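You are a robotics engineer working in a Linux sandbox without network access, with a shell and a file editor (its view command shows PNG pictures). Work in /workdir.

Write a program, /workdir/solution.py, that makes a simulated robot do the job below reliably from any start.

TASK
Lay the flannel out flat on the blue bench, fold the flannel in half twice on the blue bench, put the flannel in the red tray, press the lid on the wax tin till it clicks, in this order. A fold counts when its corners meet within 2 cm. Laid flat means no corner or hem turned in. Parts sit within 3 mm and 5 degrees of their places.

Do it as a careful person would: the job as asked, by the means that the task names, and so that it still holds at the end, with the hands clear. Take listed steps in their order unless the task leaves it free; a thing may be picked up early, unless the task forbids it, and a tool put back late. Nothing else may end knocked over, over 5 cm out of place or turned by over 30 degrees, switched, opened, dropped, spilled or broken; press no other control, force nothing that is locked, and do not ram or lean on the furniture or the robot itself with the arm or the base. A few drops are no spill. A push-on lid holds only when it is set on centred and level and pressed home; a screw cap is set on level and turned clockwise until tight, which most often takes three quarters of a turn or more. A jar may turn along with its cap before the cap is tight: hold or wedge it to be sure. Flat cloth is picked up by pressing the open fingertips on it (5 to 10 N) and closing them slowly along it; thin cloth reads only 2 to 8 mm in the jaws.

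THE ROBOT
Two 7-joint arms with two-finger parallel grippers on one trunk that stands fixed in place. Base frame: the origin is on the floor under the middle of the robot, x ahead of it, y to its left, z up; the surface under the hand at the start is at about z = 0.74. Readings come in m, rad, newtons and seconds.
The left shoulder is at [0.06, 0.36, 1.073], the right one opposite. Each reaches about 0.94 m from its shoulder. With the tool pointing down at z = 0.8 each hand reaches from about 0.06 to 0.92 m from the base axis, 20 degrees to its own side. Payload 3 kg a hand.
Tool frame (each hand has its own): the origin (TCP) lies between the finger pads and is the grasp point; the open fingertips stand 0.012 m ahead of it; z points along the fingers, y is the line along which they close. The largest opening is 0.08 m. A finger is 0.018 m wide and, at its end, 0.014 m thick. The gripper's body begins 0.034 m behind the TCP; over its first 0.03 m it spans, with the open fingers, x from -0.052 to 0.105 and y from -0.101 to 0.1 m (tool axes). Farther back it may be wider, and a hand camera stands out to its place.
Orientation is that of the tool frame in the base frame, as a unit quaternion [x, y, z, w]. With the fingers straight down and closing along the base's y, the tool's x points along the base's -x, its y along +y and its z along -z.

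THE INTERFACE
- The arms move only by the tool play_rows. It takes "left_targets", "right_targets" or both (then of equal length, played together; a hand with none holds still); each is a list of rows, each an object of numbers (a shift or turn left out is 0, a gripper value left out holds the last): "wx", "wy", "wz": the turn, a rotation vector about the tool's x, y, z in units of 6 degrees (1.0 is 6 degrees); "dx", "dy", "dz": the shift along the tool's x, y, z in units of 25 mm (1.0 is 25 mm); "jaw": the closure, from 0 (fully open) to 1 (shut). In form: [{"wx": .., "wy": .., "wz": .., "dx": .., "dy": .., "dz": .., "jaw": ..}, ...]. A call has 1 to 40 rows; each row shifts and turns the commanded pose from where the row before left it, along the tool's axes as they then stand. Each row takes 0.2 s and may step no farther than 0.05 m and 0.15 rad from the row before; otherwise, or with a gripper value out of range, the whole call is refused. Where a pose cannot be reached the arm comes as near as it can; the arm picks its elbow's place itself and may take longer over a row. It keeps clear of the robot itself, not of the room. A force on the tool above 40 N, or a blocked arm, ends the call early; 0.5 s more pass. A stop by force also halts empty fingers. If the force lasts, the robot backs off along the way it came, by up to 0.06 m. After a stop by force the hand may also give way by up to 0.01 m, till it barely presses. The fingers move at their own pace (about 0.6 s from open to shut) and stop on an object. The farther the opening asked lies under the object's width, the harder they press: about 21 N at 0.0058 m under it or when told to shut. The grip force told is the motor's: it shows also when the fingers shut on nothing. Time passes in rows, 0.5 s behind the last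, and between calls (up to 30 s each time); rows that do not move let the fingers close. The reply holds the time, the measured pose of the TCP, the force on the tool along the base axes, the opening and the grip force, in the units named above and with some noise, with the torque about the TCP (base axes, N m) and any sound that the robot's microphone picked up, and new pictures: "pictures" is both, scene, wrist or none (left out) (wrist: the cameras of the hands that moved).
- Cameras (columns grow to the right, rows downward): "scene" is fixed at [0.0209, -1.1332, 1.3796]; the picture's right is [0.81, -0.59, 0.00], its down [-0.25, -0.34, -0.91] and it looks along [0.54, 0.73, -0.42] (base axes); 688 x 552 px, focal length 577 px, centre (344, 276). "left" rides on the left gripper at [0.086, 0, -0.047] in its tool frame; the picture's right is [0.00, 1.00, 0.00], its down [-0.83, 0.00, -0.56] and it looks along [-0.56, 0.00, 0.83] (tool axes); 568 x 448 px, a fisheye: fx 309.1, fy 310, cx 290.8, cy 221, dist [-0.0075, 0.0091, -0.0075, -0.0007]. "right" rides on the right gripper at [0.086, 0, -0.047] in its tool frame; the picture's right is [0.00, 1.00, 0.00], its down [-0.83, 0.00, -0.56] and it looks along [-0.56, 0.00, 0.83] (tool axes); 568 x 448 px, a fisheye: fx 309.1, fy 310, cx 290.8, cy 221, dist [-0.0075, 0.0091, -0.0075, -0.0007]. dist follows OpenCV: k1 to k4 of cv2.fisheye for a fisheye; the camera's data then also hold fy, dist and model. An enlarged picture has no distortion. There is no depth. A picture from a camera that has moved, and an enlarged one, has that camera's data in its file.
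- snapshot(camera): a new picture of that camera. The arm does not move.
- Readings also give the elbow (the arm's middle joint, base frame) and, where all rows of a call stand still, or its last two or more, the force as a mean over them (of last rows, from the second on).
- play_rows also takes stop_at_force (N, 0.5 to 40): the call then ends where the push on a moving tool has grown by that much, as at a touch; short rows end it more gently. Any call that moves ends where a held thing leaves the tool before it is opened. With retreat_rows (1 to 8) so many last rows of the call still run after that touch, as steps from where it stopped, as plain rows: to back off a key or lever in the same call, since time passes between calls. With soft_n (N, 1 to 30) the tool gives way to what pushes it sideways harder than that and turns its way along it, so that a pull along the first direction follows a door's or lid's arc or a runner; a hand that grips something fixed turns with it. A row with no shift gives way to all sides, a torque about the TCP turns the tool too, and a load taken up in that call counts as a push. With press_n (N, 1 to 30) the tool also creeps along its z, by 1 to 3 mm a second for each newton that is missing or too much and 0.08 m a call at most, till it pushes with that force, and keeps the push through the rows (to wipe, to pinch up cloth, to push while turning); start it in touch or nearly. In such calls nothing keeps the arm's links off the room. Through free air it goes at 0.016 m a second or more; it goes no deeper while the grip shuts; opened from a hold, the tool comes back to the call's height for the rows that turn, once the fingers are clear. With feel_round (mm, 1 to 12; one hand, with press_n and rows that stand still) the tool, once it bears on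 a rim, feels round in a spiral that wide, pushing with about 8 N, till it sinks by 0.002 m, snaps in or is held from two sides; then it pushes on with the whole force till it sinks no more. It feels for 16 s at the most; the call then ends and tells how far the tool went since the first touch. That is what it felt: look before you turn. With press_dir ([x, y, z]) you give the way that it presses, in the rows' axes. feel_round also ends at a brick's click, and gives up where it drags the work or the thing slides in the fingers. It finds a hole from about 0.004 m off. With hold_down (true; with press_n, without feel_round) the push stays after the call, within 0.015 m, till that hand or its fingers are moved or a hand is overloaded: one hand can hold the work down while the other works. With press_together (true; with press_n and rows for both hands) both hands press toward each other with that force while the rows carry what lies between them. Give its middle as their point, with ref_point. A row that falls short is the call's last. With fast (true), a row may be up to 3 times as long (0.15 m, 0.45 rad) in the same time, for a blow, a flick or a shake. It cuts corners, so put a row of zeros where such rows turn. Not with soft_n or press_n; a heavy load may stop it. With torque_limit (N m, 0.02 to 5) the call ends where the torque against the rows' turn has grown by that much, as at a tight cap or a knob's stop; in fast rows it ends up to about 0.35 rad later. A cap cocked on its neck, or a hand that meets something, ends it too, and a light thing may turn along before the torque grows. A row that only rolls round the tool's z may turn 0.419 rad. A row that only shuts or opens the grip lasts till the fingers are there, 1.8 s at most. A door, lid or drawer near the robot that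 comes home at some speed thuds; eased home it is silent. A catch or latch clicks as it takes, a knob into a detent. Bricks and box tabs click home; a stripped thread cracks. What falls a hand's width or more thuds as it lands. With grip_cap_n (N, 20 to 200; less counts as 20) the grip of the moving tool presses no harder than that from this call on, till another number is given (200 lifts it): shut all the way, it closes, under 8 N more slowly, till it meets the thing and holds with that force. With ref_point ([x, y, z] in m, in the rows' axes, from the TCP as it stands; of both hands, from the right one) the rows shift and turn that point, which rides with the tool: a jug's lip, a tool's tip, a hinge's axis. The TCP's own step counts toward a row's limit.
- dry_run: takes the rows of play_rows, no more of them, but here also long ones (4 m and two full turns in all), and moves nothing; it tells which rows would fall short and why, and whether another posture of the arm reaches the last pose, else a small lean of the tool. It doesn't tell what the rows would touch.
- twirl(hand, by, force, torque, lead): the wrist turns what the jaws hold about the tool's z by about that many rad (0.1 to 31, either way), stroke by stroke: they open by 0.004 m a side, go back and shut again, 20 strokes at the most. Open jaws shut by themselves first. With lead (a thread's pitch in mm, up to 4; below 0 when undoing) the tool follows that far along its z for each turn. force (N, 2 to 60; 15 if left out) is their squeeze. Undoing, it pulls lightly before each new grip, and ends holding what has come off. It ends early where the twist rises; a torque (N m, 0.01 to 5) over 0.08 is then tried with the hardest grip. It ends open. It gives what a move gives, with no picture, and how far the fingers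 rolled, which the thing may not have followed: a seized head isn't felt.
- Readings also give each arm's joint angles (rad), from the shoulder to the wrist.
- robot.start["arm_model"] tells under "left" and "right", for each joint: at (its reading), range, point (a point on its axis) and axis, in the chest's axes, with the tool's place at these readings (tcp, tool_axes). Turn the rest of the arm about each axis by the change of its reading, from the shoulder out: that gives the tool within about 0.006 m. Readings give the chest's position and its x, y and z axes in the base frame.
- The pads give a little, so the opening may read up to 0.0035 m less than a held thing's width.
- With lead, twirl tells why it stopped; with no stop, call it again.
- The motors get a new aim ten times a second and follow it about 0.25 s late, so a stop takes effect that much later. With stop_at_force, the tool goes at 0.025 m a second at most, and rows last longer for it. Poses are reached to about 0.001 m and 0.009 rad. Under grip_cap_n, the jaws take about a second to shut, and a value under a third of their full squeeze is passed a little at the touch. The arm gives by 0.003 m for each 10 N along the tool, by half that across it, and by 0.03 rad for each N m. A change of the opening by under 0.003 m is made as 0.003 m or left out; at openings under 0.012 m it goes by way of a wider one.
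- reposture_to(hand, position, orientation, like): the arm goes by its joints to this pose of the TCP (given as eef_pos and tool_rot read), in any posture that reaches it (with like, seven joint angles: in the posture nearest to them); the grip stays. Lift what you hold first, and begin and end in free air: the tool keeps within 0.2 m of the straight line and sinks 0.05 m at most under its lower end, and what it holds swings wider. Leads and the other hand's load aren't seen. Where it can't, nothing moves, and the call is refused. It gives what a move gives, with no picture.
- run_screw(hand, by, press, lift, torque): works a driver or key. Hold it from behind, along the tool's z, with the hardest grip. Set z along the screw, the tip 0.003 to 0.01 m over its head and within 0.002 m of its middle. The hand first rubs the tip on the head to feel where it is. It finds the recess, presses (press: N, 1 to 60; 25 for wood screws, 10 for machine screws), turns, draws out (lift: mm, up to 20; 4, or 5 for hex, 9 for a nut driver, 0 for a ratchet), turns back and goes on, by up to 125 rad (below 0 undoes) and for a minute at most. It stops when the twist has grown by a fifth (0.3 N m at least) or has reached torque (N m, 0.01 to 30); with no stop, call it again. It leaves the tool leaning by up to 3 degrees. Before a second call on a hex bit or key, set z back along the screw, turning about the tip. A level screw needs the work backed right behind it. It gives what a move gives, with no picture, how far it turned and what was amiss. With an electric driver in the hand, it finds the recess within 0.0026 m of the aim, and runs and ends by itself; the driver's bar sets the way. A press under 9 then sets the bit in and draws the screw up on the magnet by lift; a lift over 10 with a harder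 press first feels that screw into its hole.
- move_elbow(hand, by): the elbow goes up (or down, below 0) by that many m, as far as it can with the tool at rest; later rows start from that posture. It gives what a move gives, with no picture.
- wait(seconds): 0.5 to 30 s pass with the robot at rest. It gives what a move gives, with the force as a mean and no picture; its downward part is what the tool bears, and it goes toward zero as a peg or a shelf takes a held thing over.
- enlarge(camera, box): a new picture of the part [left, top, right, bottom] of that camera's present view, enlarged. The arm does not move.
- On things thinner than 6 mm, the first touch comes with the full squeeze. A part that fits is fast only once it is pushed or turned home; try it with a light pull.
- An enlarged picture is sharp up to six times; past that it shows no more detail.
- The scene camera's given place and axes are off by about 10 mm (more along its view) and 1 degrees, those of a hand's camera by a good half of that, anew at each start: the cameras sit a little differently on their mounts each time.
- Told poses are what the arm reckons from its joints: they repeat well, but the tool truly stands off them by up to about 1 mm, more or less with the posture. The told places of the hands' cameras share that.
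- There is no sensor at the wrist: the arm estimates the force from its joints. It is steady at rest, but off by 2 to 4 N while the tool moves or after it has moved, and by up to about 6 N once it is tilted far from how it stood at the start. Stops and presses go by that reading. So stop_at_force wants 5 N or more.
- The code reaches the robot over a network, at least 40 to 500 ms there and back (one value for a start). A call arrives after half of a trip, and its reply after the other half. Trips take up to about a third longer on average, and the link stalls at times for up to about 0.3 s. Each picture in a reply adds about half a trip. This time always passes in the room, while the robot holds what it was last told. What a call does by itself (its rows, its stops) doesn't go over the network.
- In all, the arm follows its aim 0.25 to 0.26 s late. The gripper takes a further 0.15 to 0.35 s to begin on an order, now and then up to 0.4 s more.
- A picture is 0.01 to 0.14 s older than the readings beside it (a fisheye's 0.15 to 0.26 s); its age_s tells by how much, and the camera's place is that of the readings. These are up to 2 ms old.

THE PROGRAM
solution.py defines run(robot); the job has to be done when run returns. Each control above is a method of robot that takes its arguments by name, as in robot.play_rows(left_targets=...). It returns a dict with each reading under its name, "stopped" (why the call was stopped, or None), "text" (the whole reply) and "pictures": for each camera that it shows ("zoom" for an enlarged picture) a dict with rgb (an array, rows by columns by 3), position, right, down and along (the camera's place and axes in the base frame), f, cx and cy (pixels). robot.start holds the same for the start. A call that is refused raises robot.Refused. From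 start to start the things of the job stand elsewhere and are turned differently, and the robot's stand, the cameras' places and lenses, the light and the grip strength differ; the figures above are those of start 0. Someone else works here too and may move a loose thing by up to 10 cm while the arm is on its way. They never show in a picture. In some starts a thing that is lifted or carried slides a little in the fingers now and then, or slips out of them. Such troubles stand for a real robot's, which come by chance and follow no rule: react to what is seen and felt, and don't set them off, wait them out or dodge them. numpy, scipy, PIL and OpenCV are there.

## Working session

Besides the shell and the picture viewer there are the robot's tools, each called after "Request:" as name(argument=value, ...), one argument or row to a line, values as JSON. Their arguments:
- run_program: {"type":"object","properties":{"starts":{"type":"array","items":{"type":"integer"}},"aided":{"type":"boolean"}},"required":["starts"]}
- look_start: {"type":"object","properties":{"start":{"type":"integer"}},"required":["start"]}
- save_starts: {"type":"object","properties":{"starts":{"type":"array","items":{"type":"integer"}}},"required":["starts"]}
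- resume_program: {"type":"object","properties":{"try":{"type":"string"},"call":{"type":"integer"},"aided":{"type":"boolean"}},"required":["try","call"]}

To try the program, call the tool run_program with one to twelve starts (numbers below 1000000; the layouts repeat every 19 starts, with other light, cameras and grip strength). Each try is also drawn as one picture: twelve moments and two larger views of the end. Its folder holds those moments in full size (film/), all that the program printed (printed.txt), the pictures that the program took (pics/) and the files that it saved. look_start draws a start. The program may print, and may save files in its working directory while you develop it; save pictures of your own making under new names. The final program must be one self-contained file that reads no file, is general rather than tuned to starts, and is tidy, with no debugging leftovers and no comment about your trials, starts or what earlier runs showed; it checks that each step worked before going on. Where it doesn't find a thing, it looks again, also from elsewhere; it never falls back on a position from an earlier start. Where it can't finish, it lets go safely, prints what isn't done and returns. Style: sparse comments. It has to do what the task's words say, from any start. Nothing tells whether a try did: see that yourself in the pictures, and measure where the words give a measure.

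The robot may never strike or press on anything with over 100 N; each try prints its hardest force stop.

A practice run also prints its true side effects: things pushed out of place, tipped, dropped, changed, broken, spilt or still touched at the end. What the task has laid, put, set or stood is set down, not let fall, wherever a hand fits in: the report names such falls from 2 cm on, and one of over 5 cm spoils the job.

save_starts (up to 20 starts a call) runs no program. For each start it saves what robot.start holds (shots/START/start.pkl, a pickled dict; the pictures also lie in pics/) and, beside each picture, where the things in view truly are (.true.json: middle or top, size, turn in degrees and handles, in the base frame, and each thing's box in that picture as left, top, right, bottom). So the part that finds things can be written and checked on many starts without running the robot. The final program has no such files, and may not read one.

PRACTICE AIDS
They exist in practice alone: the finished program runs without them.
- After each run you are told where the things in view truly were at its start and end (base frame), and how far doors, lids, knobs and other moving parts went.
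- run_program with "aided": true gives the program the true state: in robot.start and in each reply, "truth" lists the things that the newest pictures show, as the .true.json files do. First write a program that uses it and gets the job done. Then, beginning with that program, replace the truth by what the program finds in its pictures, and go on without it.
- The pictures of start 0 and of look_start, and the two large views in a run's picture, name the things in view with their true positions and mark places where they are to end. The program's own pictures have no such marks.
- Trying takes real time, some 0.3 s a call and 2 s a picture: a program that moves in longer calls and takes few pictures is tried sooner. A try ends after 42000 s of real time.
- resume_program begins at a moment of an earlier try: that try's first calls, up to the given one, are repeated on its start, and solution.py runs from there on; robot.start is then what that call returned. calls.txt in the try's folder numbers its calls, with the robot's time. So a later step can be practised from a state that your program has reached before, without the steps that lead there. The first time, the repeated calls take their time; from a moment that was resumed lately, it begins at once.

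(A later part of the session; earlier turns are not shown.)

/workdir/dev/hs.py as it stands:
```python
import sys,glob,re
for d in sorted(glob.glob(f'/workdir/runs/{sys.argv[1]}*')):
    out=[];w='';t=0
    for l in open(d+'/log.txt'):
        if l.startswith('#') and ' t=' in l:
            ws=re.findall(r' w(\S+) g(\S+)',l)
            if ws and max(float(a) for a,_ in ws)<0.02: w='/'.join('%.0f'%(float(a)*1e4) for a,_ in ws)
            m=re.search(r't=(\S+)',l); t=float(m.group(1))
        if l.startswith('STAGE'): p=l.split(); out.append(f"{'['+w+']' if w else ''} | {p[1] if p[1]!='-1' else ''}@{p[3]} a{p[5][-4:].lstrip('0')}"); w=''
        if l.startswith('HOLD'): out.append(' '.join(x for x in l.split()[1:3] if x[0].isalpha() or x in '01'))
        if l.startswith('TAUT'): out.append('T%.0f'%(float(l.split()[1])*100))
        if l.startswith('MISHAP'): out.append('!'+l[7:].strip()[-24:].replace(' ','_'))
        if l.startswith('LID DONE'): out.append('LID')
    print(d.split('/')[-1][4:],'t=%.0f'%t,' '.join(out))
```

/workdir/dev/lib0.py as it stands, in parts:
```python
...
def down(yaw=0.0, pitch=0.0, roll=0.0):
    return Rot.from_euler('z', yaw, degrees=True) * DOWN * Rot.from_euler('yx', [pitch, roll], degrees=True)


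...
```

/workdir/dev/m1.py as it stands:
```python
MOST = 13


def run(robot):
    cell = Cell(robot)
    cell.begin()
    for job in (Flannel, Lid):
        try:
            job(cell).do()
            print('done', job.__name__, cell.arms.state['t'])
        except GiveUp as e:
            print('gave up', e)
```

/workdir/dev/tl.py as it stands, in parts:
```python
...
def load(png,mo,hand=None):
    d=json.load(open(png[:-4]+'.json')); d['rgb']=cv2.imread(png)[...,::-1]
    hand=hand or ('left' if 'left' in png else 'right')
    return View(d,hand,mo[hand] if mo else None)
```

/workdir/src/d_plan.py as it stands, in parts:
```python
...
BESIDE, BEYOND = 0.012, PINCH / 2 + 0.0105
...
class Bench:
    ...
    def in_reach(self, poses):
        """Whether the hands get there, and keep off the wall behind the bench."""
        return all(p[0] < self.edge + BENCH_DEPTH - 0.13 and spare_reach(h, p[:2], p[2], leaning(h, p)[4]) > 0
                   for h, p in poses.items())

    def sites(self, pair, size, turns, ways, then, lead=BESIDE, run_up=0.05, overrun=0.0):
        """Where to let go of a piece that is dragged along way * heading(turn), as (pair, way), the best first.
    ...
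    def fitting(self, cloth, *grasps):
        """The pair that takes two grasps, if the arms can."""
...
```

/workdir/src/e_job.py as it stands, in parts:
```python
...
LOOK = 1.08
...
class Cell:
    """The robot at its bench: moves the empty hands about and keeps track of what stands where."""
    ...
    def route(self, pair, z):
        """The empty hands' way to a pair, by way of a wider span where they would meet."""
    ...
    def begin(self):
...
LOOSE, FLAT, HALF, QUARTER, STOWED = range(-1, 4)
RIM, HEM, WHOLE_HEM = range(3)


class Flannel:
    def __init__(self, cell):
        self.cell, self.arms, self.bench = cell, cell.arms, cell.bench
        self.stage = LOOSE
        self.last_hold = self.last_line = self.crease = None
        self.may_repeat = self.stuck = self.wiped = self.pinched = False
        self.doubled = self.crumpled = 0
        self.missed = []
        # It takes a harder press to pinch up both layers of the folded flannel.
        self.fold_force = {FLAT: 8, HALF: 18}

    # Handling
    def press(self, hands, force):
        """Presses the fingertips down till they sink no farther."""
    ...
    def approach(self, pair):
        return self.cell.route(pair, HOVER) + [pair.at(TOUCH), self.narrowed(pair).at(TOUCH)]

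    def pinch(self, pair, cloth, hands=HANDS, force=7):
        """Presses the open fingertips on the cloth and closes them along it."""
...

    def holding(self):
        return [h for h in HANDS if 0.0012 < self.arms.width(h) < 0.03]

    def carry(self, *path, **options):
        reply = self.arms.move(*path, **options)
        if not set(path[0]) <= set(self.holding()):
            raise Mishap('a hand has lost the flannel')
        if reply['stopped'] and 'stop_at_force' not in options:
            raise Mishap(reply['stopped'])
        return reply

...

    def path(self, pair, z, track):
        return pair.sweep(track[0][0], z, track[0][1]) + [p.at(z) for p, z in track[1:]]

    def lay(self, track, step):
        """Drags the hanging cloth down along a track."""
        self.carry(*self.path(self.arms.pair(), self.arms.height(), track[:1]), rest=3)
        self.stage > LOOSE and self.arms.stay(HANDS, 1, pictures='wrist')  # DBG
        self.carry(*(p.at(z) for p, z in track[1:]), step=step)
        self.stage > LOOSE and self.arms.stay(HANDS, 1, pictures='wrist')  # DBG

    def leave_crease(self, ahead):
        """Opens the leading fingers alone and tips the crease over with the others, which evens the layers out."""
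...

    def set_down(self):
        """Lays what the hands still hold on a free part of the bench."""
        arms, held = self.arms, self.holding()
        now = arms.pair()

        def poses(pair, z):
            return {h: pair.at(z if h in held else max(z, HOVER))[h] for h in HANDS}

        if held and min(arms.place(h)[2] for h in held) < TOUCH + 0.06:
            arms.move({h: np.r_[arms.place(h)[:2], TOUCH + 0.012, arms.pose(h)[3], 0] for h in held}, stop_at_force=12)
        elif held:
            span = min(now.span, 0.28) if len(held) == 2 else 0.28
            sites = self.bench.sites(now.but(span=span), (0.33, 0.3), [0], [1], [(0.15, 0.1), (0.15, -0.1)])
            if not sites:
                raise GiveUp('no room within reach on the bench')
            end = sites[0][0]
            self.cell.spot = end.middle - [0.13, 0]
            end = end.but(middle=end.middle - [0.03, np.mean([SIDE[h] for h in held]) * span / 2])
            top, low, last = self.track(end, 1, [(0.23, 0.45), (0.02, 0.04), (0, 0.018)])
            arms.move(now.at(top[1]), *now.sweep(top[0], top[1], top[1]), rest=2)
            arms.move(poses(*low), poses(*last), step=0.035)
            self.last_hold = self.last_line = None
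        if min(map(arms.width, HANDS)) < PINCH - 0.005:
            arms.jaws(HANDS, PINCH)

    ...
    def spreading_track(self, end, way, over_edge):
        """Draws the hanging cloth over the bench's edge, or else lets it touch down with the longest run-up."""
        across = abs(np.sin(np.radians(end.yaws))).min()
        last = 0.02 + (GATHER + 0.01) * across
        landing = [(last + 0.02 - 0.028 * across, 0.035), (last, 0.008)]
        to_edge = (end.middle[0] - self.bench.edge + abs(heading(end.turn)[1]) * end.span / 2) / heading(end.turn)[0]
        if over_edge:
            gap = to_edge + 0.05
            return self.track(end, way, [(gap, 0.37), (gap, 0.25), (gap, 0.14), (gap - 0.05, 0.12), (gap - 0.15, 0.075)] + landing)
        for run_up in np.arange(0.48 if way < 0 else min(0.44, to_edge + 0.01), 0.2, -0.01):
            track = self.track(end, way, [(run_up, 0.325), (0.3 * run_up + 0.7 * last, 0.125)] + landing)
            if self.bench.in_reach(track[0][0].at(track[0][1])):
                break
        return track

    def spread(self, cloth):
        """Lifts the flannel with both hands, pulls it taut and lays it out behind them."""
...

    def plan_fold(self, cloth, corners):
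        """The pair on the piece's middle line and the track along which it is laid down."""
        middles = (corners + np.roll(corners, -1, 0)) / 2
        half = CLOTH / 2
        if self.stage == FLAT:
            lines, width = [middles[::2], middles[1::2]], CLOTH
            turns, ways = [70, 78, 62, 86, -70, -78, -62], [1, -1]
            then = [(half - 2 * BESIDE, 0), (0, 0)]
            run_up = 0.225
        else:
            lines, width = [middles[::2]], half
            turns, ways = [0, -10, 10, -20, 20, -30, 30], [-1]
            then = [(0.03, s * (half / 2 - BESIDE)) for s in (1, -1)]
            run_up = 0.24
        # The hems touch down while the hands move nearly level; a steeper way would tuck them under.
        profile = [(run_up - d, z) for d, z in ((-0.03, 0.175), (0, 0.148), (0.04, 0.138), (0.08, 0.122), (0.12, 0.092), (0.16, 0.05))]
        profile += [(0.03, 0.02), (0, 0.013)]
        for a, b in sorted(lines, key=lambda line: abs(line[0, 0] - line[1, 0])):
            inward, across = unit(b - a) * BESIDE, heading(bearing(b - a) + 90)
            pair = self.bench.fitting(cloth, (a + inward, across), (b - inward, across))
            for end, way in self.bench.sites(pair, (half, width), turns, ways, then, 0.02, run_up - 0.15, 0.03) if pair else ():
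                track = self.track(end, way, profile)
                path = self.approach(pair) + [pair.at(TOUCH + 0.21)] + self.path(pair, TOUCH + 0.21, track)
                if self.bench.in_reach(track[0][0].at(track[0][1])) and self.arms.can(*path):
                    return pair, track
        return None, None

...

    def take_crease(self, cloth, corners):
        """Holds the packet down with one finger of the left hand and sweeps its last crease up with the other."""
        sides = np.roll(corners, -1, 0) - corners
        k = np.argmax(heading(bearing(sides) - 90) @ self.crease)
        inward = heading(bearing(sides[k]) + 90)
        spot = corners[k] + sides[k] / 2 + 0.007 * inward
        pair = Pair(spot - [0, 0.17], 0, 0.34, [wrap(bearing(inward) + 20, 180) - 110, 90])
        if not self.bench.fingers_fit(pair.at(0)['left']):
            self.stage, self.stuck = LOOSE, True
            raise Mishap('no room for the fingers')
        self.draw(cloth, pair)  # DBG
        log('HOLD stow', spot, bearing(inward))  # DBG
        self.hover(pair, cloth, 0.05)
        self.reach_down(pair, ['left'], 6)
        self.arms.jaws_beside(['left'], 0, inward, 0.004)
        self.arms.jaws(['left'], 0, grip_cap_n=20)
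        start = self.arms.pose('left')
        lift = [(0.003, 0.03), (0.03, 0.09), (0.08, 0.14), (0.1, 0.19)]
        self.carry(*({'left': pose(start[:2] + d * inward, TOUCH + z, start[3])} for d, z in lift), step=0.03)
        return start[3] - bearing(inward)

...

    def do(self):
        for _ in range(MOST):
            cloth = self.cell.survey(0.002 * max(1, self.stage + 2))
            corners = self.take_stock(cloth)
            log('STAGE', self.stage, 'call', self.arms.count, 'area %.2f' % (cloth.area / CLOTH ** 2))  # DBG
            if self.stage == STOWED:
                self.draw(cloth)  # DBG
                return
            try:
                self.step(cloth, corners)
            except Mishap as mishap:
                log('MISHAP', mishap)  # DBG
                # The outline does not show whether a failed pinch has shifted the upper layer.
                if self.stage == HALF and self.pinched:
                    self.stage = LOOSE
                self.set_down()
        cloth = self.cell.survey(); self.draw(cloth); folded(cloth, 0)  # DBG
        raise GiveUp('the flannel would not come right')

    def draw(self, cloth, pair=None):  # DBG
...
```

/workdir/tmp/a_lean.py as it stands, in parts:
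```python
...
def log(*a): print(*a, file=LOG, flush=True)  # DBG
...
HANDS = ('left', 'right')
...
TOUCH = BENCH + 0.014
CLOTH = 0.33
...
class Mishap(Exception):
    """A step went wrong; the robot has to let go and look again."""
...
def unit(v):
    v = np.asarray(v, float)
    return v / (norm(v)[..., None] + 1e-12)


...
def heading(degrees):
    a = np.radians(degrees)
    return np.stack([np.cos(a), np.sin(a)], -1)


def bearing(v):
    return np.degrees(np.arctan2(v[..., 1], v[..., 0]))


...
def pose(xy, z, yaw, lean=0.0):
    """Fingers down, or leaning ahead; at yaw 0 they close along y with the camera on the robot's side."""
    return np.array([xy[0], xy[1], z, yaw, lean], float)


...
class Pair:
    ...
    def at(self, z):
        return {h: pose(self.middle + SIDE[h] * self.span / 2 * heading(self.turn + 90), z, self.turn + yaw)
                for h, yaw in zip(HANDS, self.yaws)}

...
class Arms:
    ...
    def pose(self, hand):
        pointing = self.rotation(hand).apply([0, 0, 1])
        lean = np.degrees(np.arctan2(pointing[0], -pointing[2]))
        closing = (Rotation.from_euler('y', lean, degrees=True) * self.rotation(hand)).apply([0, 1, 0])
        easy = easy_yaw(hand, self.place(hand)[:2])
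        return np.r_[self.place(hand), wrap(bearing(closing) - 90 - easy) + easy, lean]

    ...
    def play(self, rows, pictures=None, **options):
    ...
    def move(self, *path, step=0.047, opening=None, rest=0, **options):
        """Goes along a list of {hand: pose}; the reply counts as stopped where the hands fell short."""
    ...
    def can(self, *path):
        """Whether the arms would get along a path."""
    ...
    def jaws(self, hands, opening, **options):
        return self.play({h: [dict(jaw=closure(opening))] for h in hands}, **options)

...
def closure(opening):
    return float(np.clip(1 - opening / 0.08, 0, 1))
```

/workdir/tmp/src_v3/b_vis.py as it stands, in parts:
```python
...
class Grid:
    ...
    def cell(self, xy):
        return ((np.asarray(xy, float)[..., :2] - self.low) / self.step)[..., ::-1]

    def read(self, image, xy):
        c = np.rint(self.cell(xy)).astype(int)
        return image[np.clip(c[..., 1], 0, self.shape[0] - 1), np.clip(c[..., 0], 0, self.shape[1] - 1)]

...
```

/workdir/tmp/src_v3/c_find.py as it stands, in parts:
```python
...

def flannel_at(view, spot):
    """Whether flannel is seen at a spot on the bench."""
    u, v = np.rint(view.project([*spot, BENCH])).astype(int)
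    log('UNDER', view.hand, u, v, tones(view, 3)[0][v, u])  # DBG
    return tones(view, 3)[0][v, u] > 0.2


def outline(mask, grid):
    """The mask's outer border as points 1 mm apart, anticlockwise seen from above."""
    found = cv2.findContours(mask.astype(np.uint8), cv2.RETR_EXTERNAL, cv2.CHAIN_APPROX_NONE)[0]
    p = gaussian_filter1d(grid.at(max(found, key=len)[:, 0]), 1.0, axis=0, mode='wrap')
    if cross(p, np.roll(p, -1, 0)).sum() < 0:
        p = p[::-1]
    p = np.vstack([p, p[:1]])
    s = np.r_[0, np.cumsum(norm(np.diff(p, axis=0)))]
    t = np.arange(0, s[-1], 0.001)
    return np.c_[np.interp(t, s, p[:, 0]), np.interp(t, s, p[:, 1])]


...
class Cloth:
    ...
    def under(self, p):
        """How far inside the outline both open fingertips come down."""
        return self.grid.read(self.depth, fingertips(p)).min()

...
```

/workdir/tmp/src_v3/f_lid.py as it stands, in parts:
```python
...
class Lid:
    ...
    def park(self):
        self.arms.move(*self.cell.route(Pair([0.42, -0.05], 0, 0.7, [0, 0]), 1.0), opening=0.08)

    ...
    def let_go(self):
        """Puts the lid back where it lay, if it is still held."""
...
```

View /workdir/tmp/m.png

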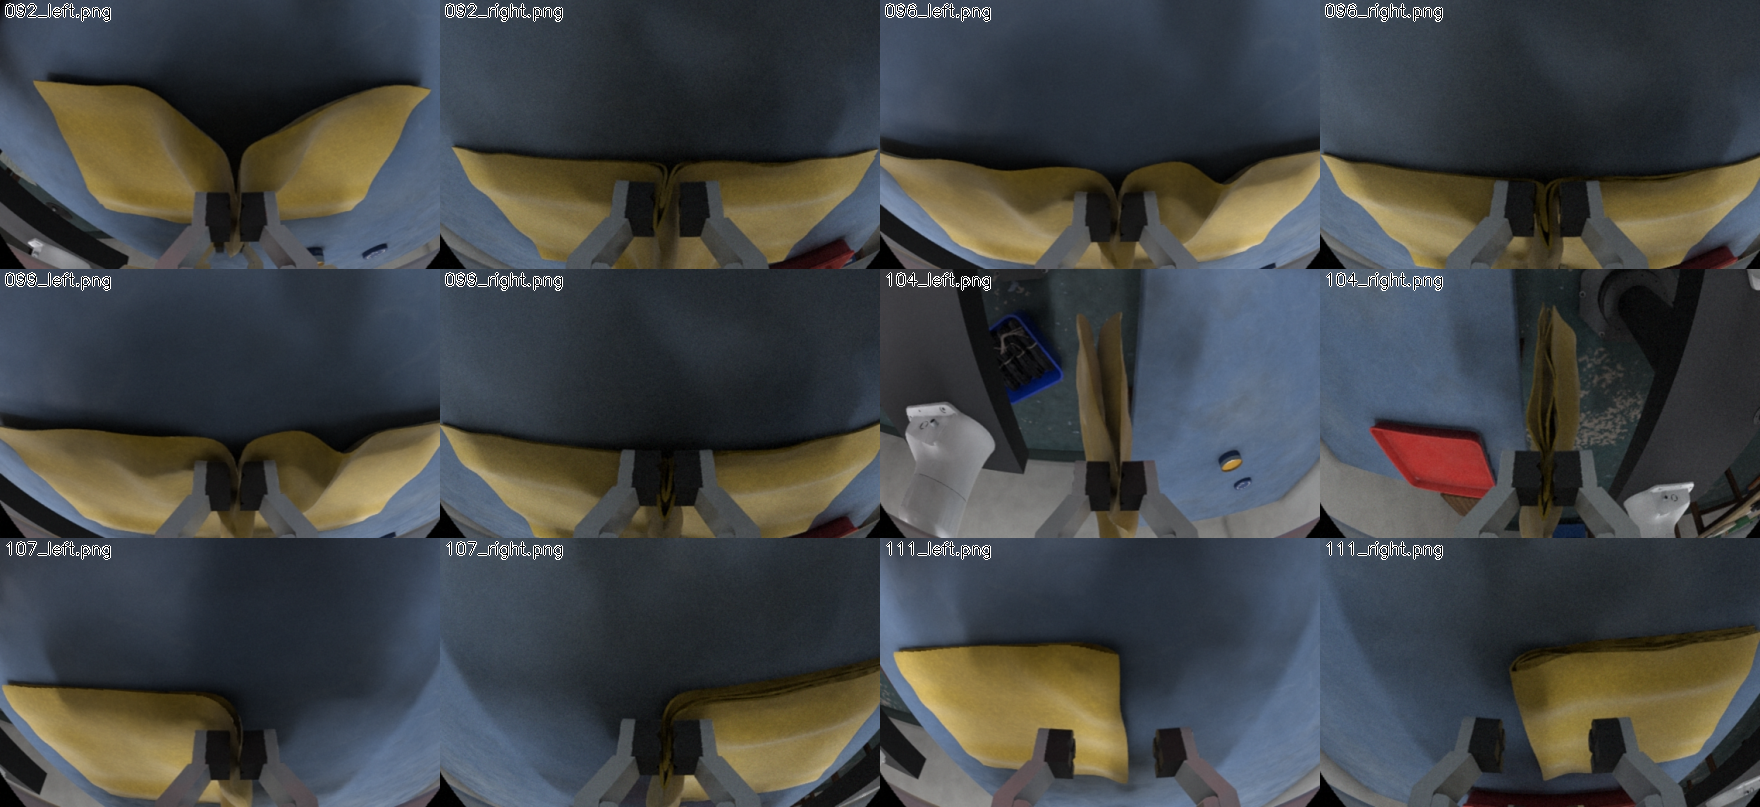

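```bash
cd /workdir; grep -n "stop=[^N]" runs/025_start37/log.txt | cut -c1-330 | head -40; python3 dev/hs.py 025 | cut -c1-400
```

```text
22:#9 play_rows t=21.9 real=19.0 stop=stopped in row 3 (right hand): the force on the tool changed by as much as was asked; the commanded pose now lies on the row's line, as far along as t l:[  0.3377   0.0256   0.7551 -89.8379  -0.3242] F[0.3, 0.5, -0.5] w0.0451 g0.1 r:[  0.5043  -0.0853   0.7583 149.9822   0.1107] F[-0.1, 0.7,
55:#31 play_rows t=71.0 real=34.2 stop=stopped in row 11 (right hand): the force on the tool changed by as much as was asked; the commanded pose now lies on the row's line, as far along as  l:[  0.5514   0.0276   1.1243 -58.51    -0.2118] F[0.9, -2.5, -1.4] w0.0046 g23.2 r:[ 0.5501 -0.226   1.124  91.3766  0.08  ] F[0.4, 2.8, 0.
82:#47 play_rows t=103.3 real=31.8 stop=stopped in row 7 (left hand): the force on the tool changed by as much as was asked; the commanded pose now lies on the row's line, as far along as th l:[  0.5504   0.0065   1.1244 -64.4239   0.0611] F[0.6, -1.1, -0.6] w0.0026 g22.5 r:[  0.5508  -0.206    1.1247 115.7342   0.    ] F[2.1, 2
102:#56 play_rows t=121.6 real=13.5 stop=stopped in row 3 (right hand): the force on the tool changed by as much as was asked; the commanded pose now lies on the row's line, as far along as t l:[  0.3888   0.0927   0.7539 -98.9218  -0.2486] F[-0.6, -0.5, 0.5] w0.0453 g0.1 r:[ 0.3429 -0.0735  0.7553 66.0141 -0.2545] F[0.2, 0.3, 2
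107:#61 play_rows t=134.8 real=16.8 stop=stopped in row 6 (left hand): the force on the tool changed by as much as was asked; the commanded pose now lies on the row's line, as far along as th l:[  0.5486   0.0019   1.1251 -84.1619   0.0768] F[0.2, -4.6, -0.4] w0.0024 g21.3 r:[ 0.5507 -0.2025  1.1237 81.4014 -0.0869] F[0.5, 4.3, 
138:#81 play_rows t=183.6 real=21.7 stop=stopped in row 5 (left hand): the force on the tool changed by as much as was asked; the commanded pose now lies on the row's line, as far along as th l:[  0.5497   0.0264   1.1256 -96.6475  -0.1712] F[-0.3, -2.2, -1.4] w0.0022 g21.4 r:[ 0.5495 -0.2257  1.1249 99.9785  0.1896] F[0.1, 3.8,
168:#100 play_rows t=222.7 real=18.3 stop=stopped in row 3 (left hand): the force on the tool changed by as much as was asked; the commanded pose now lies on the row's line, as far along as th l:[  0.5504   0.0227   1.1236 -85.5419  -0.162 ] F[1.1, -2.3, 0.3] w0.0024 g21.4 r:[ 0.5489 -0.2254  1.1235 99.3317  0.0478] F[0.6, 3.5, 
176:#105 play_rows t=239.2 real=13.3 stop=stopped in row 2 (right hand): the force on the tool changed by as much as was asked; the commanded pose now lies on the row's line, as far along as t l:[  0.5353   0.108    0.7548 -85.3799  -0.1619] F[-0.8, 0.7, -0.5] w0.0134 g0.0 r:[ 0.5325 -0.1307  0.7556 99.083  -0.1487] F[-0.2, 1.4,
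199:#118 play_rows t=267.0 real=11.4 stop=stopped in row 2 (right hand): the force on the tool passed its limit at 40 N (the readings are from after the stop); the commanded pose is now the me l:[  0.3231   0.1082   0.7539 -90.      -0.3242] F[-0.4, -0.2, 1.5] w0.0447 g0.0 r:[ 0.3395 -0.1402  0.7542 94.2956 -0.2338] F[0.6, 0.8, 
201:#120 play_rows t=272.1 real=45.7 stop=stopped in row 3 (left hand): the force on the tool passed its limit at 40 N (the readings are from after the stop); the commanded pose is now the mea l:[  0.3224   0.1075   0.7538 -90.1625  -0.3244] F[1.4, 1.7, 2.8] w0.0238 g0.3 r:[ 0.3389 -0.1395  0.7539 94.2122 -0.3237] F[-0.3, 1.4, 3
202:#121 play_rows t=274.0 real=21.2 stop=stopped in row 3 (right hand): the force on the tool passed its limit at 40 N (the readings are from after the stop); the commanded pose is now the me l:[  0.3225   0.1076   0.7539 -90.1625  -0.3244] F[0.5, 0.9, 0.0] w0.0238 g0.1 r:[ 0.3392 -0.1393  0.7538 94.1339 -0.402 ] F[0.5, 1.0, 6.
208:#127 play_rows t=286.6 real=7.4 stop=stopped in row 3 (right hand): the force on the tool changed by as much as was asked; the commanded pose now lies on the row's line, as far along as t l:[  0.5484   0.0255   1.1245 -93.9723   0.0838] F[-0.4, -3.2, -0.8] w0.0024 g22.0 r:[ 0.5509 -0.2286  1.1234 90.8105  0.0816] F[1.2, 3.8,
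239:#147 play_rows t=329.0 real=11.1 stop=stopped in row 4 (right hand): the force on the tool changed by as much as was asked; the commanded pose now lies on the row's line, as far along as t l:[  0.5511   0.0261   1.1239 -84.      -0.0085] F[0.6, -3.5, -0.2] w0.0024 g22.5 r:[ 0.5501 -0.227   1.1249 98.9217  0.1616] F[0.0, 3.4,
269:#163 play_rows t=363.6 real=6.4 stop=stopped in row 3 (left hand): the force on the tool changed by as much as was asked; the commanded pose now lies on the row's line, as far along as th l:[  0.4582   0.1358   0.7544 -90.       0.    ] F[1.2, -1.3, 0.3] w0.044 g0.1 r:[ 0.4582 -0.1649  0.7544 90.1626  0.2435] F[1.5, 0.8, 2.0
304:#184 play_rows t=410.2 real=9.7 stop=stopped in row 3 (left hand): the force on the tool changed by as much as was asked; the commanded pose now lies on the row's line, as far along as th l:[  0.5501   0.0242   1.1247 -89.3515  -0.0824] F[0.5, -2.0, -1.0] w0.0024 g22.2 r:[ 0.549  -0.2236  1.1239 90.      0.    ] F[0.3, 2.8, 
335:#204 play_rows t=455.6 real=10.2 stop=stopped in row 3 (right hand): the force on the tool changed by as much as was asked; the commanded pose now lies on the row's line, as far along as t l:[  0.5488   0.0281   1.1236 -88.5407   0.1682] F[0.5, -2.4, -0.1] w0.0024 g22.5 r:[ 0.5503 -0.2272  1.1247 96.6472  0.0188] F[1.3, 3.2,
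365:#220 play_rows t=490.6 real=9.9 stop=stopped in row 3 (left hand): the force on the tool passed its limit at 40 N (the readings are from after the stop); the commanded pose is now the mea l:[  0.4595   0.1368   0.7545 -90.4047  -0.0801] F[-0.1, 1.4, 0.0] w0.0444 g0.0 r:[ 0.4591 -0.165   0.7543 89.9188  0.1621] F[1.2, -0.2, 0
367:#222 play_rows t=492.6 real=6.1 stop=stopped in row 1 (right hand): the force on the tool passed its limit at 40 N (the readings are from after the stop); the commanded pose is now the me l:[  0.4594   0.1361   0.7545 -90.3243   0.0817] F[-0.3, -1.0, 0.0] w0.0444 g0.0 r:[ 0.4593 -0.1654  0.7545 89.8377  0.0814] F[0.5, 0.5, 1
368:#223 play_rows t=494.2 real=13.5 stop=stopped in row 3 (left hand): the force on the tool passed its limit at 40 N (the readings are from after the stop); the commanded pose is now the mea l:[  0.4598   0.1356   0.7545 -90.324   -0.0804] F[0.5, 0.0, 0.5] w0.0444 g0.1 r:[ 0.4596 -0.1648  0.7537 89.8379  0.0005] F[-6.2, -0.9, 
370:#225 play_rows t=497.7 real=15.0 stop=stopped in row 3 (left hand): the force on the tool passed its limit at 40 N (the readings are from after the stop); the commanded pose is now the mea l:[  0.46     0.1351   0.7541 -90.3242   0.0005] F[0.1, -0.4, 0.8] w0.0444 g0.0 r:[ 0.4599 -0.1647  0.7542 89.8379  0.0005] F[0.9, 0.3, 3
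372:#227 play_rows t=499.9 real=6.9 stop=stopped in row 2 (right hand): the force on the tool passed its limit at 40 N (the readings are from after the stop); the commanded pose is now the me l:[  0.4597   0.1348   0.7544 -90.3242   0.0005] F[0.9, -0.4, 1.2] w0.0444 g0.0 r:[ 0.4607 -0.1643  0.7541 89.8381 -0.0807] F[-1.2, 1.2, 5
374:#229 play_rows t=502.2 real=6.9 stop=stopped in row 2 (left hand): the force on the tool passed its limit at 40 N (the readings are from after the stop); the commanded pose is now the mea l:[  0.4608   0.1342   0.7541 -90.3242   0.0005] F[1.1, -0.3, 0.9] w0.0444 g0.2 r:[ 0.4605 -0.164   0.7542 89.8379  0.0005] F[-0.1, 2.0, 1
401:#244 play_rows t=530.0 real=14.7 stop=stopped in row 2 (left hand): the force on the tool passed its limit at 40 N (the readings are from after the stop); the commanded pose is now the mea l:[  0.3641   0.107    0.7537 -89.8381  -0.1619] F[1.0, -0.4, 4.9] w0.0308 g0.2 r:[ 0.3592 -0.1307  0.7541 95.0282 -0.2394] F[1.0, -0.7, 
403:#246 play_rows t=532.5 real=11.5 stop=stopped in row 1 (left hand): the force on the tool passed its limit at 40 N (the readings are from after the stop); the commanded pose is now the mea l:[  0.3647   0.1072   0.7535 -89.8384  -0.2428] F[-0.7, 1.4, 3.9] w0.024 g0.3 r:[ 0.3588 -0.1308  0.754  95.0282 -0.2394] F[0.9, -0.2, 1
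405:#248 play_rows t=536.0 real=21.0 stop=stopped in row 2 (left hand): the force on the tool passed its limit at 40 N (the readings are from after the stop); the commanded pose is now the mea l:[  0.3646   0.1071   0.7541 -89.6761  -0.405 ] F[0.3, -1.5, -0.2] w0.0 g33.7 r:[ 0.3591 -0.1306  0.7541 95.0284 -0.324 ] F[0.4, 1.9, 2.
start20 t=610  | @5 a.33 rim T27 [18/31] | @19 a.60 hem T16 [115/130] | @40 a.76 whole T25 [131/133] | 0@59 a1.02 fold 0 [25/25] | 1@77 a.50 fold 1 [38/25] | @94 a.31 rim T30 [23/41] | @110 a.46 hem T20 [124/133] | @130 a.86 hem T24 [124/133] | 0@151 a1.02 fold 0 [25/25] | 1@168 a.49 fold 1 [23/25] | @186 a.31 rim T30 [25/23] | @202 a.48 rim T21 [23/27] | @218 a.53 rim !a_pinch_has_missed LID
start21 t=565  | @5 a.26 rim T26 [40/24] | @21 a.30 rim !a_pinch_has_missed [56/0] | @33 a.29 rim T21 [24/32] | @48 a.54 rim !a_pinch_has_missed [0/36] | @64 a.52 rim T44 [28/24] | @79 a.47 hem T21 [124/132] | @98 a.43 hem T21 [136/132] | 0@117 a.97 fold 0 !_layer_has_stayed_behind [24/24] | @131 a.78 hem T24 [136/132] | @152 a.96 whole T25 [136/132] | 0@173 a1.00 fold 0 [24/24] | 1@193 a.49 fold 
start25 t=560  | @5 a.29 rim !a_pinch_has_missed [0/32] | @15 a.28 rim T25 [40/32] | @30 a.45 rim T37 [40/22] | @46 a.41 hem T20 [130/126] | @66 a.43 rim T22 [29/32] | @81 a.41 rim T35 [40/29] | @98 a.64 hem T23 [126/130] | 0@119 a.97 fold 0 !_layer_has_stayed_behind [29/29] | @131 a.77 whole T25 [133/126] | 0@150 a.98 fold 0 [25/25] | 1@167 a.50 fold 1 [29/29] | @185 a.30 rim T29 [25/25] | @201 a
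start28 t=588  | @5 a.25 rim !a_pinch_has_missed [43/0] | @16 a.26 rim T18 [34/27] | @31 a.53 hem T22 [129/125] | @50 a.92 whole T25 [132/133] | 0@69 a1.01 fold 0 [27/27] | 1@87 a.50 fold 1 [34/27] | @106 a.29 rim T25 !and_has_lost_the_flannel [0/25] | @124 a.23 rim T27 [24/22] | @140 a.50 hem T22 [129/125] | @161 a.98 wipe [0/0] | @170 a.93 whole T26 [125/133] | 0@191 a1.01 fold 0 [27/27] | 1@209
start32 t=548  | @5 a.31 rim T25 [54/105] | @20 a.54 whole T25 [135/127] | 0@40 a1.00 fold 0 [27/27] | 1@58 a.50 fold 1 !_layer_has_stayed_behind [46/27] | @70 a.40 rim T33 [24/27] | @86 a.59 hem T17 [132/127] | @106 a.99 wipe [0/0] | @116 a.89 whole T26 [132/124] | @135 a.97 whole T25 [124/127] | @156 a.97 whole T26 [32/124] | 0@175 a1.02 fold 0 !_layer_has_stayed_behind [27/27] | @187 a.80 whole
start37 t=594  | @5 a.30 rim !an_arm_fell_short [24/132] | @21 a.25 rim T25 [46/40] | @37 a.32 rim T21 [26/44] | @52 a.50 hem T20 [134/130] | @72 a.74 whole T25 [134/130] | @90 a.84 whole T25 [134/132] | @111 a.97 whole T25 [132/132] | @138 a.90 whole T25 [132/132] | 0@159 a1.00 fold 0 !_layer_has_stayed_behind [24/26] | @172 a.79 whole T25 [134/132] | @194 a.90 whole T26 [132/132] | 0@215 a1.01 f
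```

```bash
cd /workdir; cp -r src tmp/src_v4; python3 - <<'E'
p='src/e_job.py'; s=open(p).read()
def rep(a,b,n=1):
    global s
    assert s.count(a)==n,(a,s.count(a))
    s=s.replace(a,b)
rep("""        self.missed = []
        # It takes a harder press to pinch up both layers of the folded flannel.
        self.fold_force = {FLAT: 8, HALF: 18}
""","""        self.missed = []
        self.one_layer = None
""")
rep("""    def holding(self):
        return [h for h in HANDS if 0.0012""","""    def pinch_layers(self, pair, cloth):
        \"\"\"One hand lifts the crease, which raises an arch in both open hems; the other takes that arch.\"\"\"
        arms = self.arms
        first, second = sorted(HANDS, key=lambda h: -pair.at(0)[h][:2] @ self.crease)

        def heights(*z):
            return {h: pair.at(TOUCH + z)[h] for h, z in zip((first, second), z)}

        self.pinch(pair, cloth, [first], 8)
        arms.move(heights(0.04, 0.015))
        arms.move(heights(0.055, 0.015), step=0.02)
        arms.play({second: [dict(jaw=closure(o)) for o in (0.038, 0.031, 0.024, 0.017, 0.0105, 0.0105, 0.0105)]}, grip_cap_n=200)
        # Pressing down with the jaws not quite shut seats the outer layer on the inner one.
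        arms.move(heights(0.012, 0.01), step=0.02)
        arms.move(heights(0.003, 0.003), step=0.005, stop_at_force=9)
        self.press([second], 6)
        arms.jaws([second], 0, grip_cap_n=20)
        self.carry(heights(0.06, 0.06))
        log('LAYERS', first, arms.width(first), arms.width(second), self.one_layer)  # DBG
        if arms.width(second) < 1.3 * self.one_layer:
            raise Mishap('the lower layer has stayed behind')

    def holding(self):
        return [h for h in HANDS if 0.0012""")
a=s.index("    def plan_fold("); b=s.index("    def take_crease(")
s=s[:a]+'''    def folding_track(self, end, way):
        if self.stage == FLAT:
            # The hems touch down while the hands move nearly level; a steeper way would tuck them under.
            return self.track(end, way, [(0.255, 0.175), (0.225, 0.148), (0.185, 0.138), (0.145, 0.122),
                                         (0.105, 0.092), (0.065, 0.05), (0.03, 0.02), (0, 0.013)])
        # Drawn over the bench's edge, the four layers stay taut and their corners come on last.
        edge = self.to_edge(end)
        return self.track(end, way, [(edge + 0.045, 0.21), (edge + 0.045, 0.125), (edge + 0.045, 0.04),
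                                     (edge + 0.01, 0.025), (edge - 0.03, 0.013), (0, 0.013)])

    def plan_fold(self, cloth, corners):
        """The pair on the piece's middle line and the track along which it is laid down."""
        middles = (corners + np.roll(corners, -1, 0)) / 2
        half = CLOTH / 2
        if self.stage == FLAT:
            lines, width = [middles[::2], middles[1::2]], CLOTH
            turns, ways = [70, 78, 62, 86, -70, -78, -62], [1, -1]
            then = [(half - 2 * BESIDE, 0), (0, 0)]
        else:
            lines, width = [middles[::2]], half
            turns, ways = [0, -6, 6], [1]
            then = [(0, s * (half / 2 - BESIDE)) for s in (1, -1)]
        for a, b in sorted(lines, key=lambda line: abs(line[0, 0] - line[1, 0])):
            inward, across = unit(b - a) * BESIDE, heading(bearing(b - a) + 90)
            pair = self.bench.fitting(cloth, (a + inward, across), (b - inward, across))
            for end, way in self.bench.sites(pair, (half, width), turns, ways, then, 0.02, 0.075, 0.03) if pair else ():
                track = self.folding_track(end, way)
                path = self.approach(pair) + [pair.at(TOUCH + 0.21)] + self.path(pair, TOUCH + 0.21, track)
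                if self.bench.in_reach(track[0][0].at(track[0][1])) and self.arms.can(*path):
                    return pair, track
        return None, None

    def fold(self, cloth, corners):
        """Lifts the piece by its middle line, so that both halves hang together, and lays it down."""
        pair, track = self.plan_fold(cloth, corners)
        if pair is None:
            self.stage = LOOSE
            return self.spread(cloth)
        self.draw(cloth, pair)  # DBG
        log('HOLD fold', self.stage, pair.middle, pair.turn, 'to', track[-1][0].middle, track[-1][0].turn)  # DBG
        if self.stage == FLAT:
            self.pinch(pair, cloth, HANDS, 8)
            self.one_layer = min(map(self.arms.width, HANDS))
        else:
            self.pinch_layers(pair, cloth)
        self.carry(pair.at(TOUCH + 0.21), step=0.035)
        self.lay(track, 0.02)
        start, end = track[0][0], track[-1][0]
        self.leave_crease(unit(end.middle - start.middle))
        self.cell.spot = end.middle - self.crease * CLOTH / 4
        self.last_hold, self.last_line = None, [p[:2] for p in end.at(0).values()]

'''+s[b:]
rep("""    def path(self, pair, z, track):""","""    def to_edge(self, end):
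        \"\"\"How far back from a pair's place both hands are off the bench.\"\"\"
        return (end.middle[0] - self.bench.edge + abs(heading(end.turn)[1]) * end.span / 2) / heading(end.turn)[0]

    def path(self, pair, z, track):""")
rep("""        to_edge = (end.middle[0] - self.bench.edge + abs(heading(end.turn)[1]) * end.span / 2) / heading(end.turn)[0]
""","""        to_edge = self.to_edge(end)
""")
rep("""                # The outline does not show whether a failed pinch has shifted the upper layer.
                if self.stage == HALF and self.pinched:
""","""                # The outline does not show whether the layers have shifted.
                if self.pinched:
""")
rep("""        self.carry(*({'left': pose(start[:2] + d * inward, TOUCH + z, start[3])} for d, z in lift), step=0.03)
""","""        self.pinched = 'left' in self.holding()
        self.carry(*({'left': pose(start[:2] + d * inward, TOUCH + z, start[3])} for d, z in lift), step=0.03)
""")
open(p,'w').write(s)
p='src/c_find.py'; s=open(p).read()
a=s.index("def flannel_at("); b=s.index("def outline(")
s=s[:a]+s[b:]
open(p,'w').write(s)
E
cat dev/fakebot.py | head -90; grep -h BENCH runs/0*/log.txt | sort | uniq | head -0; python3 - <<'E'
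import glob,json
for n in range(19):
    f=glob.glob(f'/workdir/shots/{n}/pics/*scene.true.json')
    if not f: continue
    t=json.load(open(f[0])); t=t if isinstance(t,list) else t.get('things',t)
    d={o['name']:o for o in t}
    print(n, {k:(v.get('centre') or v.get('top')) for k,v in d.items() if k in('blue bench','red tray','wax tin','wax tin lid')})
E
```

```text
"""Kinematic stand-in with drawn pictures, to catch slips in the code before a real try."""
import os,sys,json,glob,pickle,traceback
os.makedirs('/workdir/tmp/fake',exist_ok=True); os.chdir('/workdir/tmp/fake')
exec(compile(open('/workdir/solution.py').read(),'/workdir/solution.py','exec'))
L=pickle.load(open('../layouts.pkl','rb'))
class Fake:
    class Refused(Exception): pass
    def __init__(s,n):
        s.start=pickle.load(open(f'/workdir/shots/{n}/start.pkl','rb')); T=L[n]
        s.cam={h:s.start['pictures'][h] for h in HANDS}
        s.p={h:np.array(s.start[h+'_eef_pos']) for h in HANDS}; s.r={h:Rotation.from_quat(s.start[h+'_tool_rot']) for h in HANDS}
        s.w=dict.fromkeys(HANDS,0.08); s.t=0; s.edge=T['blue bench']['top'][0]-.3375
        s.tray=np.array(T['red tray']['centre'][:2]); s.tin=np.array(T['wax tin']['centre'][:2]); s.lid=np.array(T['wax tin lid']['centre'][:2]); s.lidz=.752
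        s.poly=np.array(T['flannel']['corners'])[:,:2]; c=s.poly.mean(0); s.poly=c+(s.poly-c)*1.15
        s.tex=cv2.GaussianBlur(np.random.rand(1200,1200).astype(np.float32),(0,0),2)*2+0.0
        s.worst=dict(reach=1,gap=1,arm=1,yaw=0,room=1); s.held=None
        s.start['pictures']={h:s.draw(h) for h in HANDS}
    def draw(s,h):
        R=s.r[h]; pic=dict(s.cam[h]); pic.update(position=s.p[h]+R.apply([.086,0,-.047]),right=R.apply([0,1,0]),down=R.apply(unit([-.83,0,-.56])),along=R.apply(unit([-.56,0,.83])))
        v=View(pic,h); px=np.stack(np.meshgrid(np.arange(568),np.arange(448)),-1); d=v.rays(px)
        hit=lambda z:(v.place+d*((z-v.place[2])/np.minimum(d[...,2],-1e-3))[...,None])[...,:2]
        q=hit(.74); m=((q+[0,1.2])/.002).astype(np.float32)
        im=np.array([80,105,140.])*(cv2.remap(s.tex,m[...,0],m[...,1],1,borderMode=cv2.BORDER_REFLECT)[...,None]*.5+.5)
        im[q[...,0]<s.edge-.008]=(40,50,45)
        im[abs(hit(.77)-s.tray).max(-1)<.1225]=(190,60,55)
        im[norm(hit(.767)-s.tin)<.025]=(200,150,50)
        r=norm(hit(s.lidz)-s.lid); im[r<.028]=(30,50,100); im[abs(r-.019)<.0012]=(200,200,200)
        q=hit(.743); P=s.poly if cross(s.poly,np.roll(s.poly,-1,0)).sum()>0 else s.poly[::-1]
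        a=np.clip(np.min([cross(unit(b-a),q-a) for a,b in zip(P,np.roll(P,-1,0))],0)/.0012+.5,0,1)[...,None]
        im=im*(1-a)+a*np.array([200,170,50])
        pic['rgb']=im.clip(0,255).astype(np.uint8); return pic
    def dry_run(s,**k):
        assert all(len(r)<=40 for r in k.values()); return dict(text='every row is in reach')
    def reposture_to(s,**k): raise s.Refused()
    def wait(s,seconds): return s.play_rows(right_targets=[{}])
    def play_rows(s,left_targets=None,right_targets=None,pictures=None,**o):
        rows={h:r for h,r in zip(HANDS,(left_targets,right_targets)) if r}
        n={len(r) for r in rows.values()}; assert len(n)==1 and 1<=max(n)<=40,n
        stopped=None; sound=''
        for k in range(max(n)):
            for h,r in rows.items():
                g=lambda a:r[k].get(a,0); d=np.array([g('dx'),g('dy'),g('dz')])*.025; w=np.radians([g('wx'),g('wy'),g('wz')])*6
                assert norm(d)<=.05 and norm(w)<=(.419 if norm(w[:2])+norm(d)<1e-9 else .15),(d,w)
                s.p[h]=s.p[h]+s.r[h].apply(d); s.r[h]=s.r[h]*Rotation.from_rotvec(w)
                atlid=norm(s.p[h][:2]-s.lid)<.01
                if 'press_n' in o:
                    s.p[h][2]=.754 if not atlid else .774 if s.held else .780
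                    if atlid and o['press_n']>20: sound='heard: snap'
                if 'jaw' in r[k]:
                    s.w[h]=.08*(1-r[k]['jaw'])
                    if s.w[h]<.001 and s.p[h][2]<.768: s.w[h]=.055 if atlid else .003; s.held=h if atlid else None
                    elif s.held==h: s.held=None
                if s.held==h: s.lid=s.p[h][:2].copy(); s.lidz=s.p[h][2]-.003
            ax={h:s.r[h].as_matrix() for h in HANDS}
            P={h:np.r_[s.p[h],wrap(bearing(ax[h][:,1])-90-easy_yaw(h,s.p[h][:2]))+easy_yaw(h,s.p[h][:2])] for h in HANDS}
            now=dict(reach=min(spare_reach(h,s.p[h][:2],s.p[h][2],np.degrees(np.arctan2(ax[h][0,2],-ax[h][2,2]))) for h in HANDS),gap=body_gap(P['left'],P['right']),arm=arm_gap(s.p['left'][:2],s.p['right'][:2]),yaw=-max(abs(P[h][3]-easy_yaw(h,P[h][:2])) for h in HANDS))
            for a,v in now.items():
                if v<s.worst[a]: s.worst[a]=round(float(v),3); s.worst[a+'@']=round(s.t)
            s.t+=.2
            if o.get('stop_at_force')==6 and len(rows)==2 and norm(s.p['left']-s.p['right'])>s.taut: stopped='force'; break
        s.t+=.8
        out=dict(t=round(s.t,1),stopped=stopped,text=sound,pictures={h:s.draw(h) for h in rows} if pictures else {})
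        for h in HANDS: out.update({h+'_eef_pos':list(s.p[h]),h+'_tool_rot':list(s.r[h].as_quat()),h+'_grip_width':s.w[h],h+'_contact_force':[0,0,7*('press_n' in o)],h+'_gripper_force':30,h+'_joint angles':[0]*7,h+'_elbow':[0,0,0],h+'_ft_torque':[0,0,0]})
        return out
real_lay=Flannel.lay
def lay(self,track,step):
    pair=track[-1][0]; way=np.sign((pair.middle-track[0][0].middle)@heading(pair.turn))
    real_lay(self,track,step); f=self.arms.robot; f.n+=self.stage==LOOSE
    if self.stage==LOOSE and f.n>1: pair=pair.but(middle=pair.middle+way*heading(pair.turn)*.05)
    box=lambda a,l,w:[(a,-w/2),(a,w/2),(a-l,w/2),(a-l,-w/2)]
    P={LOOSE:[(.02,-.22),(.02,.22),(-.22,0)] if f.n==1 else [(.012,-.165),(.012,.1),(-.1,.165),(-.318,.165),(-.318,-.165)] if f.n==2 else box(.012,.33,.33),FLAT:box(.012,.165,.33),HALF:box(.012,.165,.165),QUARTER:box(.063,.165,.165)}[self.stage]
    f.poly=pair.middle+np.array(P)@np.array([way*heading(pair.turn),heading(pair.turn+90)]); f.taut=.24
Flannel.lay=lay
real_leave=Flannel.leave_crease
def leave(self,hands,ahead):
    if len(hands)==1:
        f=self.arms.robot; f.poly=f.p['left'][:2]+np.array([(.028,-.082),(.028,.082),(-.135,.082),(-.135,-.082)])@np.array([ahead,heading(bearing(ahead)+90)])
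    real_leave(self,hands,ahead)
Flannel.leave_crease=leave
for n in map(int,sys.argv[1:]):
    f=Fake(n); f.n=0; f.taut=.41; t=time.process_time(); LOG=open(f'log{n}.txt','w')
    try: run(f)
    except Exception: print(traceback.format_exc()[-420:]); sys.exit()
    print(n,'t',round(f.t),'cpu',round(time.process_time()-t),*[f'{k}={v}' for k,v in f.worst.items() if '@' not in k or k=='reach@'],*[l.split()[1] if l[0]=='S' else l.strip()[7:30] for l in open(f'log{n}.txt') if l.startswith(('STAGE','MISHAP','LID DONE'))],flush=True)
0 {'blue bench': [0.597, -0.15, 0.74], 'red tray': [0.45, 0.28, 0.755], 'wax tin': [0.358, -0.33, 0.753], 'wax tin lid': [0.617, -0.331, 0.746]}
1 {'blue bench': [0.698, -0.2, 0.74], 'red tray': [0.55, 0.23, 0.755], 'wax tin': [0.432, -0.412, 0.753], 'wax tin lid': [0.542, -0.353, 0.746]}
2 {'blue bench': [0.648, -0.2, 0.74], 'red tray': [0.5, 0.23, 0.755], 'wax tin': [0.388, -0.311, 0.753], 'wax tin lid': [0.512, -0.31, 0.746]}
3 {'blue bench': [0.748, -0.25, 0.74], 'red tray': [0.6, 0.18, 0.755], 'wax tin': [0.599, -0.466, 0.753], 'wax tin lid': [0.77, -0.459, 0.746]}
4 {'blue bench': [0.598, -0.2, 0.74], 'red tray': [0.45, 0.23, 0.755], 'wax tin': [0.423, -0.297, 0.753], 'wax tin lid': [0.408, -0.439, 0.746]}
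5 {'blue bench': [0.648, -0.2, 0.74], 'red tray': [0.5, 0.23, 0.755], 'wax tin': [0.737, -0.397, 0.753], 'wax tin lid': [0.394, -0.346, 0.746]}
6 {'blue bench': [0.698, -0.2, 0.74], 'red tray': [0.55, 0.23, 0.755], 'wax tin': [0.466, -0.47, 0.753], 'wax tin lid': [0.48, -0.277, 0.746]}
7 {'blue bench': [0.648, -0.2, 0.74], 'red tray': [0.5, 0.23, 0.755], 'wax tin': [0.474, -0.463, 0.753], 'wax tin lid': [0.661, -0.418, 0.746]}
8 {'blue bench': [0.698, -0.2, 0.74], 'red tray': [0.55, 0.23, 0.755], 'wax tin': [0.444, -0.372, 0.753], 'wax tin lid': [0.584, -0.392, 0.746]}
9 {'blue bench': [0.698, -0.2, 0.74], 'red tray': [0.55, 0.23, 0.755], 'wax tin': [0.66, -0.537, 0.753], 'wax tin lid': [0.49, -0.338, 0.746]}
10 {'blue bench': [0.698, -0.2, 0.74], 'red tray': [0.55, 0.23, 0.755], 'wax tin': [0.478, -0.474, 0.753], 'wax tin lid': [0.632, -0.371, 0.746]}
11 {'blue bench': [0.698, -0.2, 0.74], 'red tray': [0.55, 0.23, 0.755], 'wax tin': [0.71, -0.318, 0.753], 'wax tin lid': [0.695, -0.444, 0.746]}
12 {'blue bench': [0.698, -0.2, 0.74], 'red tray': [0.55, 0.23, 0.755], 'wax tin': [0.427, -0.401, 0.753], 'wax tin lid': [0.706, -0.279, 0.746]}
13 {'blue bench': [0.748, -0.3, 0.74], 'red tray': [0.6, 0.13, 0.755], 'wax tin': [0.632, -0.435, 0.753], 'wax tin lid': [0.747, -0.594, 0.746]}
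14 {'blue bench': [0.748, -0.25, 0.74], 'red tray': [0.6, 0.18, 0.755], 'wax tin': [0.615, -0.327, 0.753], 'wax tin lid': [0.532, -0.468, 0.746]}
15 {'blue bench': [0.648, -0.2, 0.74], 'red tray': [0.5, 0.23, 0.755], 'wax tin': [0.621, -0.433, 0.753], 'wax tin lid': [0.437, -0.407, 0.746]}
16 {'blue bench': [0.648, -0.25, 0.74], 'red tray': [0.5, 0.18, 0.755], 'wax tin': [0.443, -0.4, 0.753], 'wax tin lid': [0.553, -0.379, 0.746]}
17 {'blue bench': [0.598, -0.15, 0.74], 'red tray': [0.45, 0.28, 0.755], 'wax tin': [0.416, -0.295, 0.753], 'wax tin lid': [0.515, -0.375, 0.746]}
18 {'blue bench': [0.598, -0.15, 0.74], 'red tray': [0.45, 0.28, 0.755], 'wax tin': [0.374, -0.206, 0.753], 'wax tin lid': [0.389, -0.34, 0.746]}
```

```bash
cd /workdir; python3 - <<'E'
p='dev/fakebot.py'; s=open(p).read()
a=s.index("real_leave=Flannel"); b=s.index("for n in map(int")
s=s[:a]+'''real_stow=Flannel.stow
def stow(self,*a):
    real_stow(self,*a); f=self.arms.robot; f.poly=f.tray+np.array([(.082,-.082),(.082,.082),(-.082,.082),(-.082,-.082)])
Flannel.stow=stow
real_layers=Flannel.pinch_layers
def layers(self,*a):
    self.one_layer=.002; real_layers(self,*a)
Flannel.pinch_layers=layers
'''+s[b:]
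open(p,'w').write(s)
E
cat > src/g_run.py <<'E'


def run(robot):
    cell = Cell(robot)
    job = None
    try:
        cell.begin()
        for kind in (Flannel, Lid):
            job = kind(cell)
            job.do()
    except (GiveUp, Mishap) as trouble:
        print(f'Stopped: {trouble}. Not done: {", ".join(job.undone() if job else STEPS)}.')
        with suppress(GiveUp, Mishap):
            if job:
                job.let_go()
            cell.arms.move(*cell.route(cell.arms.pair(), LOOK))
    else:
        print('The flannel lies folded in the tray and the lid has clicked home.')
E
python3 - <<'E'
import re
p='/workdir/src/e_job.py'; s=open(p).read()
s=s.replace("set_down","let_go")
s=s.replace("""RIM, HEM, WHOLE_HEM = range(3)
""","""RIM, HEM, WHOLE_HEM = range(3)
STEPS = ('laying the flannel flat', 'the first fold', 'the second fold', 'putting it in the tray', 'pressing the lid on')
ROUNDS = 40
""")
s=s.replace("range(MOST)","range(ROUNDS)")
s=s.replace("""    def do(self):
        for _ in range(ROUNDS):""","""    def undone(self):
        return STEPS[self.stage + 1:]

    def do(self):
        for _ in range(ROUNDS):""")
open(p,'w').write(s)
p='/workdir/src/f_lid.py'; s=open(p).read()
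s=s.replace("""    def do(self):
        self.park()""","""    def undone(self):
        return STEPS[-1:]

    def do(self):
        self.park()""")
open(p,'w').write(s)
E
sed -i 's/\[a-f\]_/[a-g]_/' dev/build.sh; echo 'ROUNDS = 14' > dev/m1.py; dev/build.sh m1; time python3 dev/fakebot.py 18 14 0
```

```text
1631 solution.py
The flannel lies folded in the tray and the lid has clicked home.
18 t 262 cpu 16 reach=0.014 gap=0.034 arm=0.129 yaw=-132.202 room=1 reach@=91 -1 -1 -1 0 1 2 3 E {}
The flannel lies folded in the tray and the lid has clicked home.
14 t 256 cpu 15 reach=-0.008 gap=0.034 arm=0.09 yaw=-115.315 room=1 reach@=125 -1 -1 -1 0 1 2 3 E {}
The flannel lies folded in the tray and the lid has clicked home.
0 t 255 cpu 17 reach=0.009 gap=0.034 arm=0.138 yaw=-104.156 room=1 reach@=87 -1 -1 -1 0 1 2 3 E {}
real	0m47.089s
user	0m48.283s
sys	0m1.944s
```

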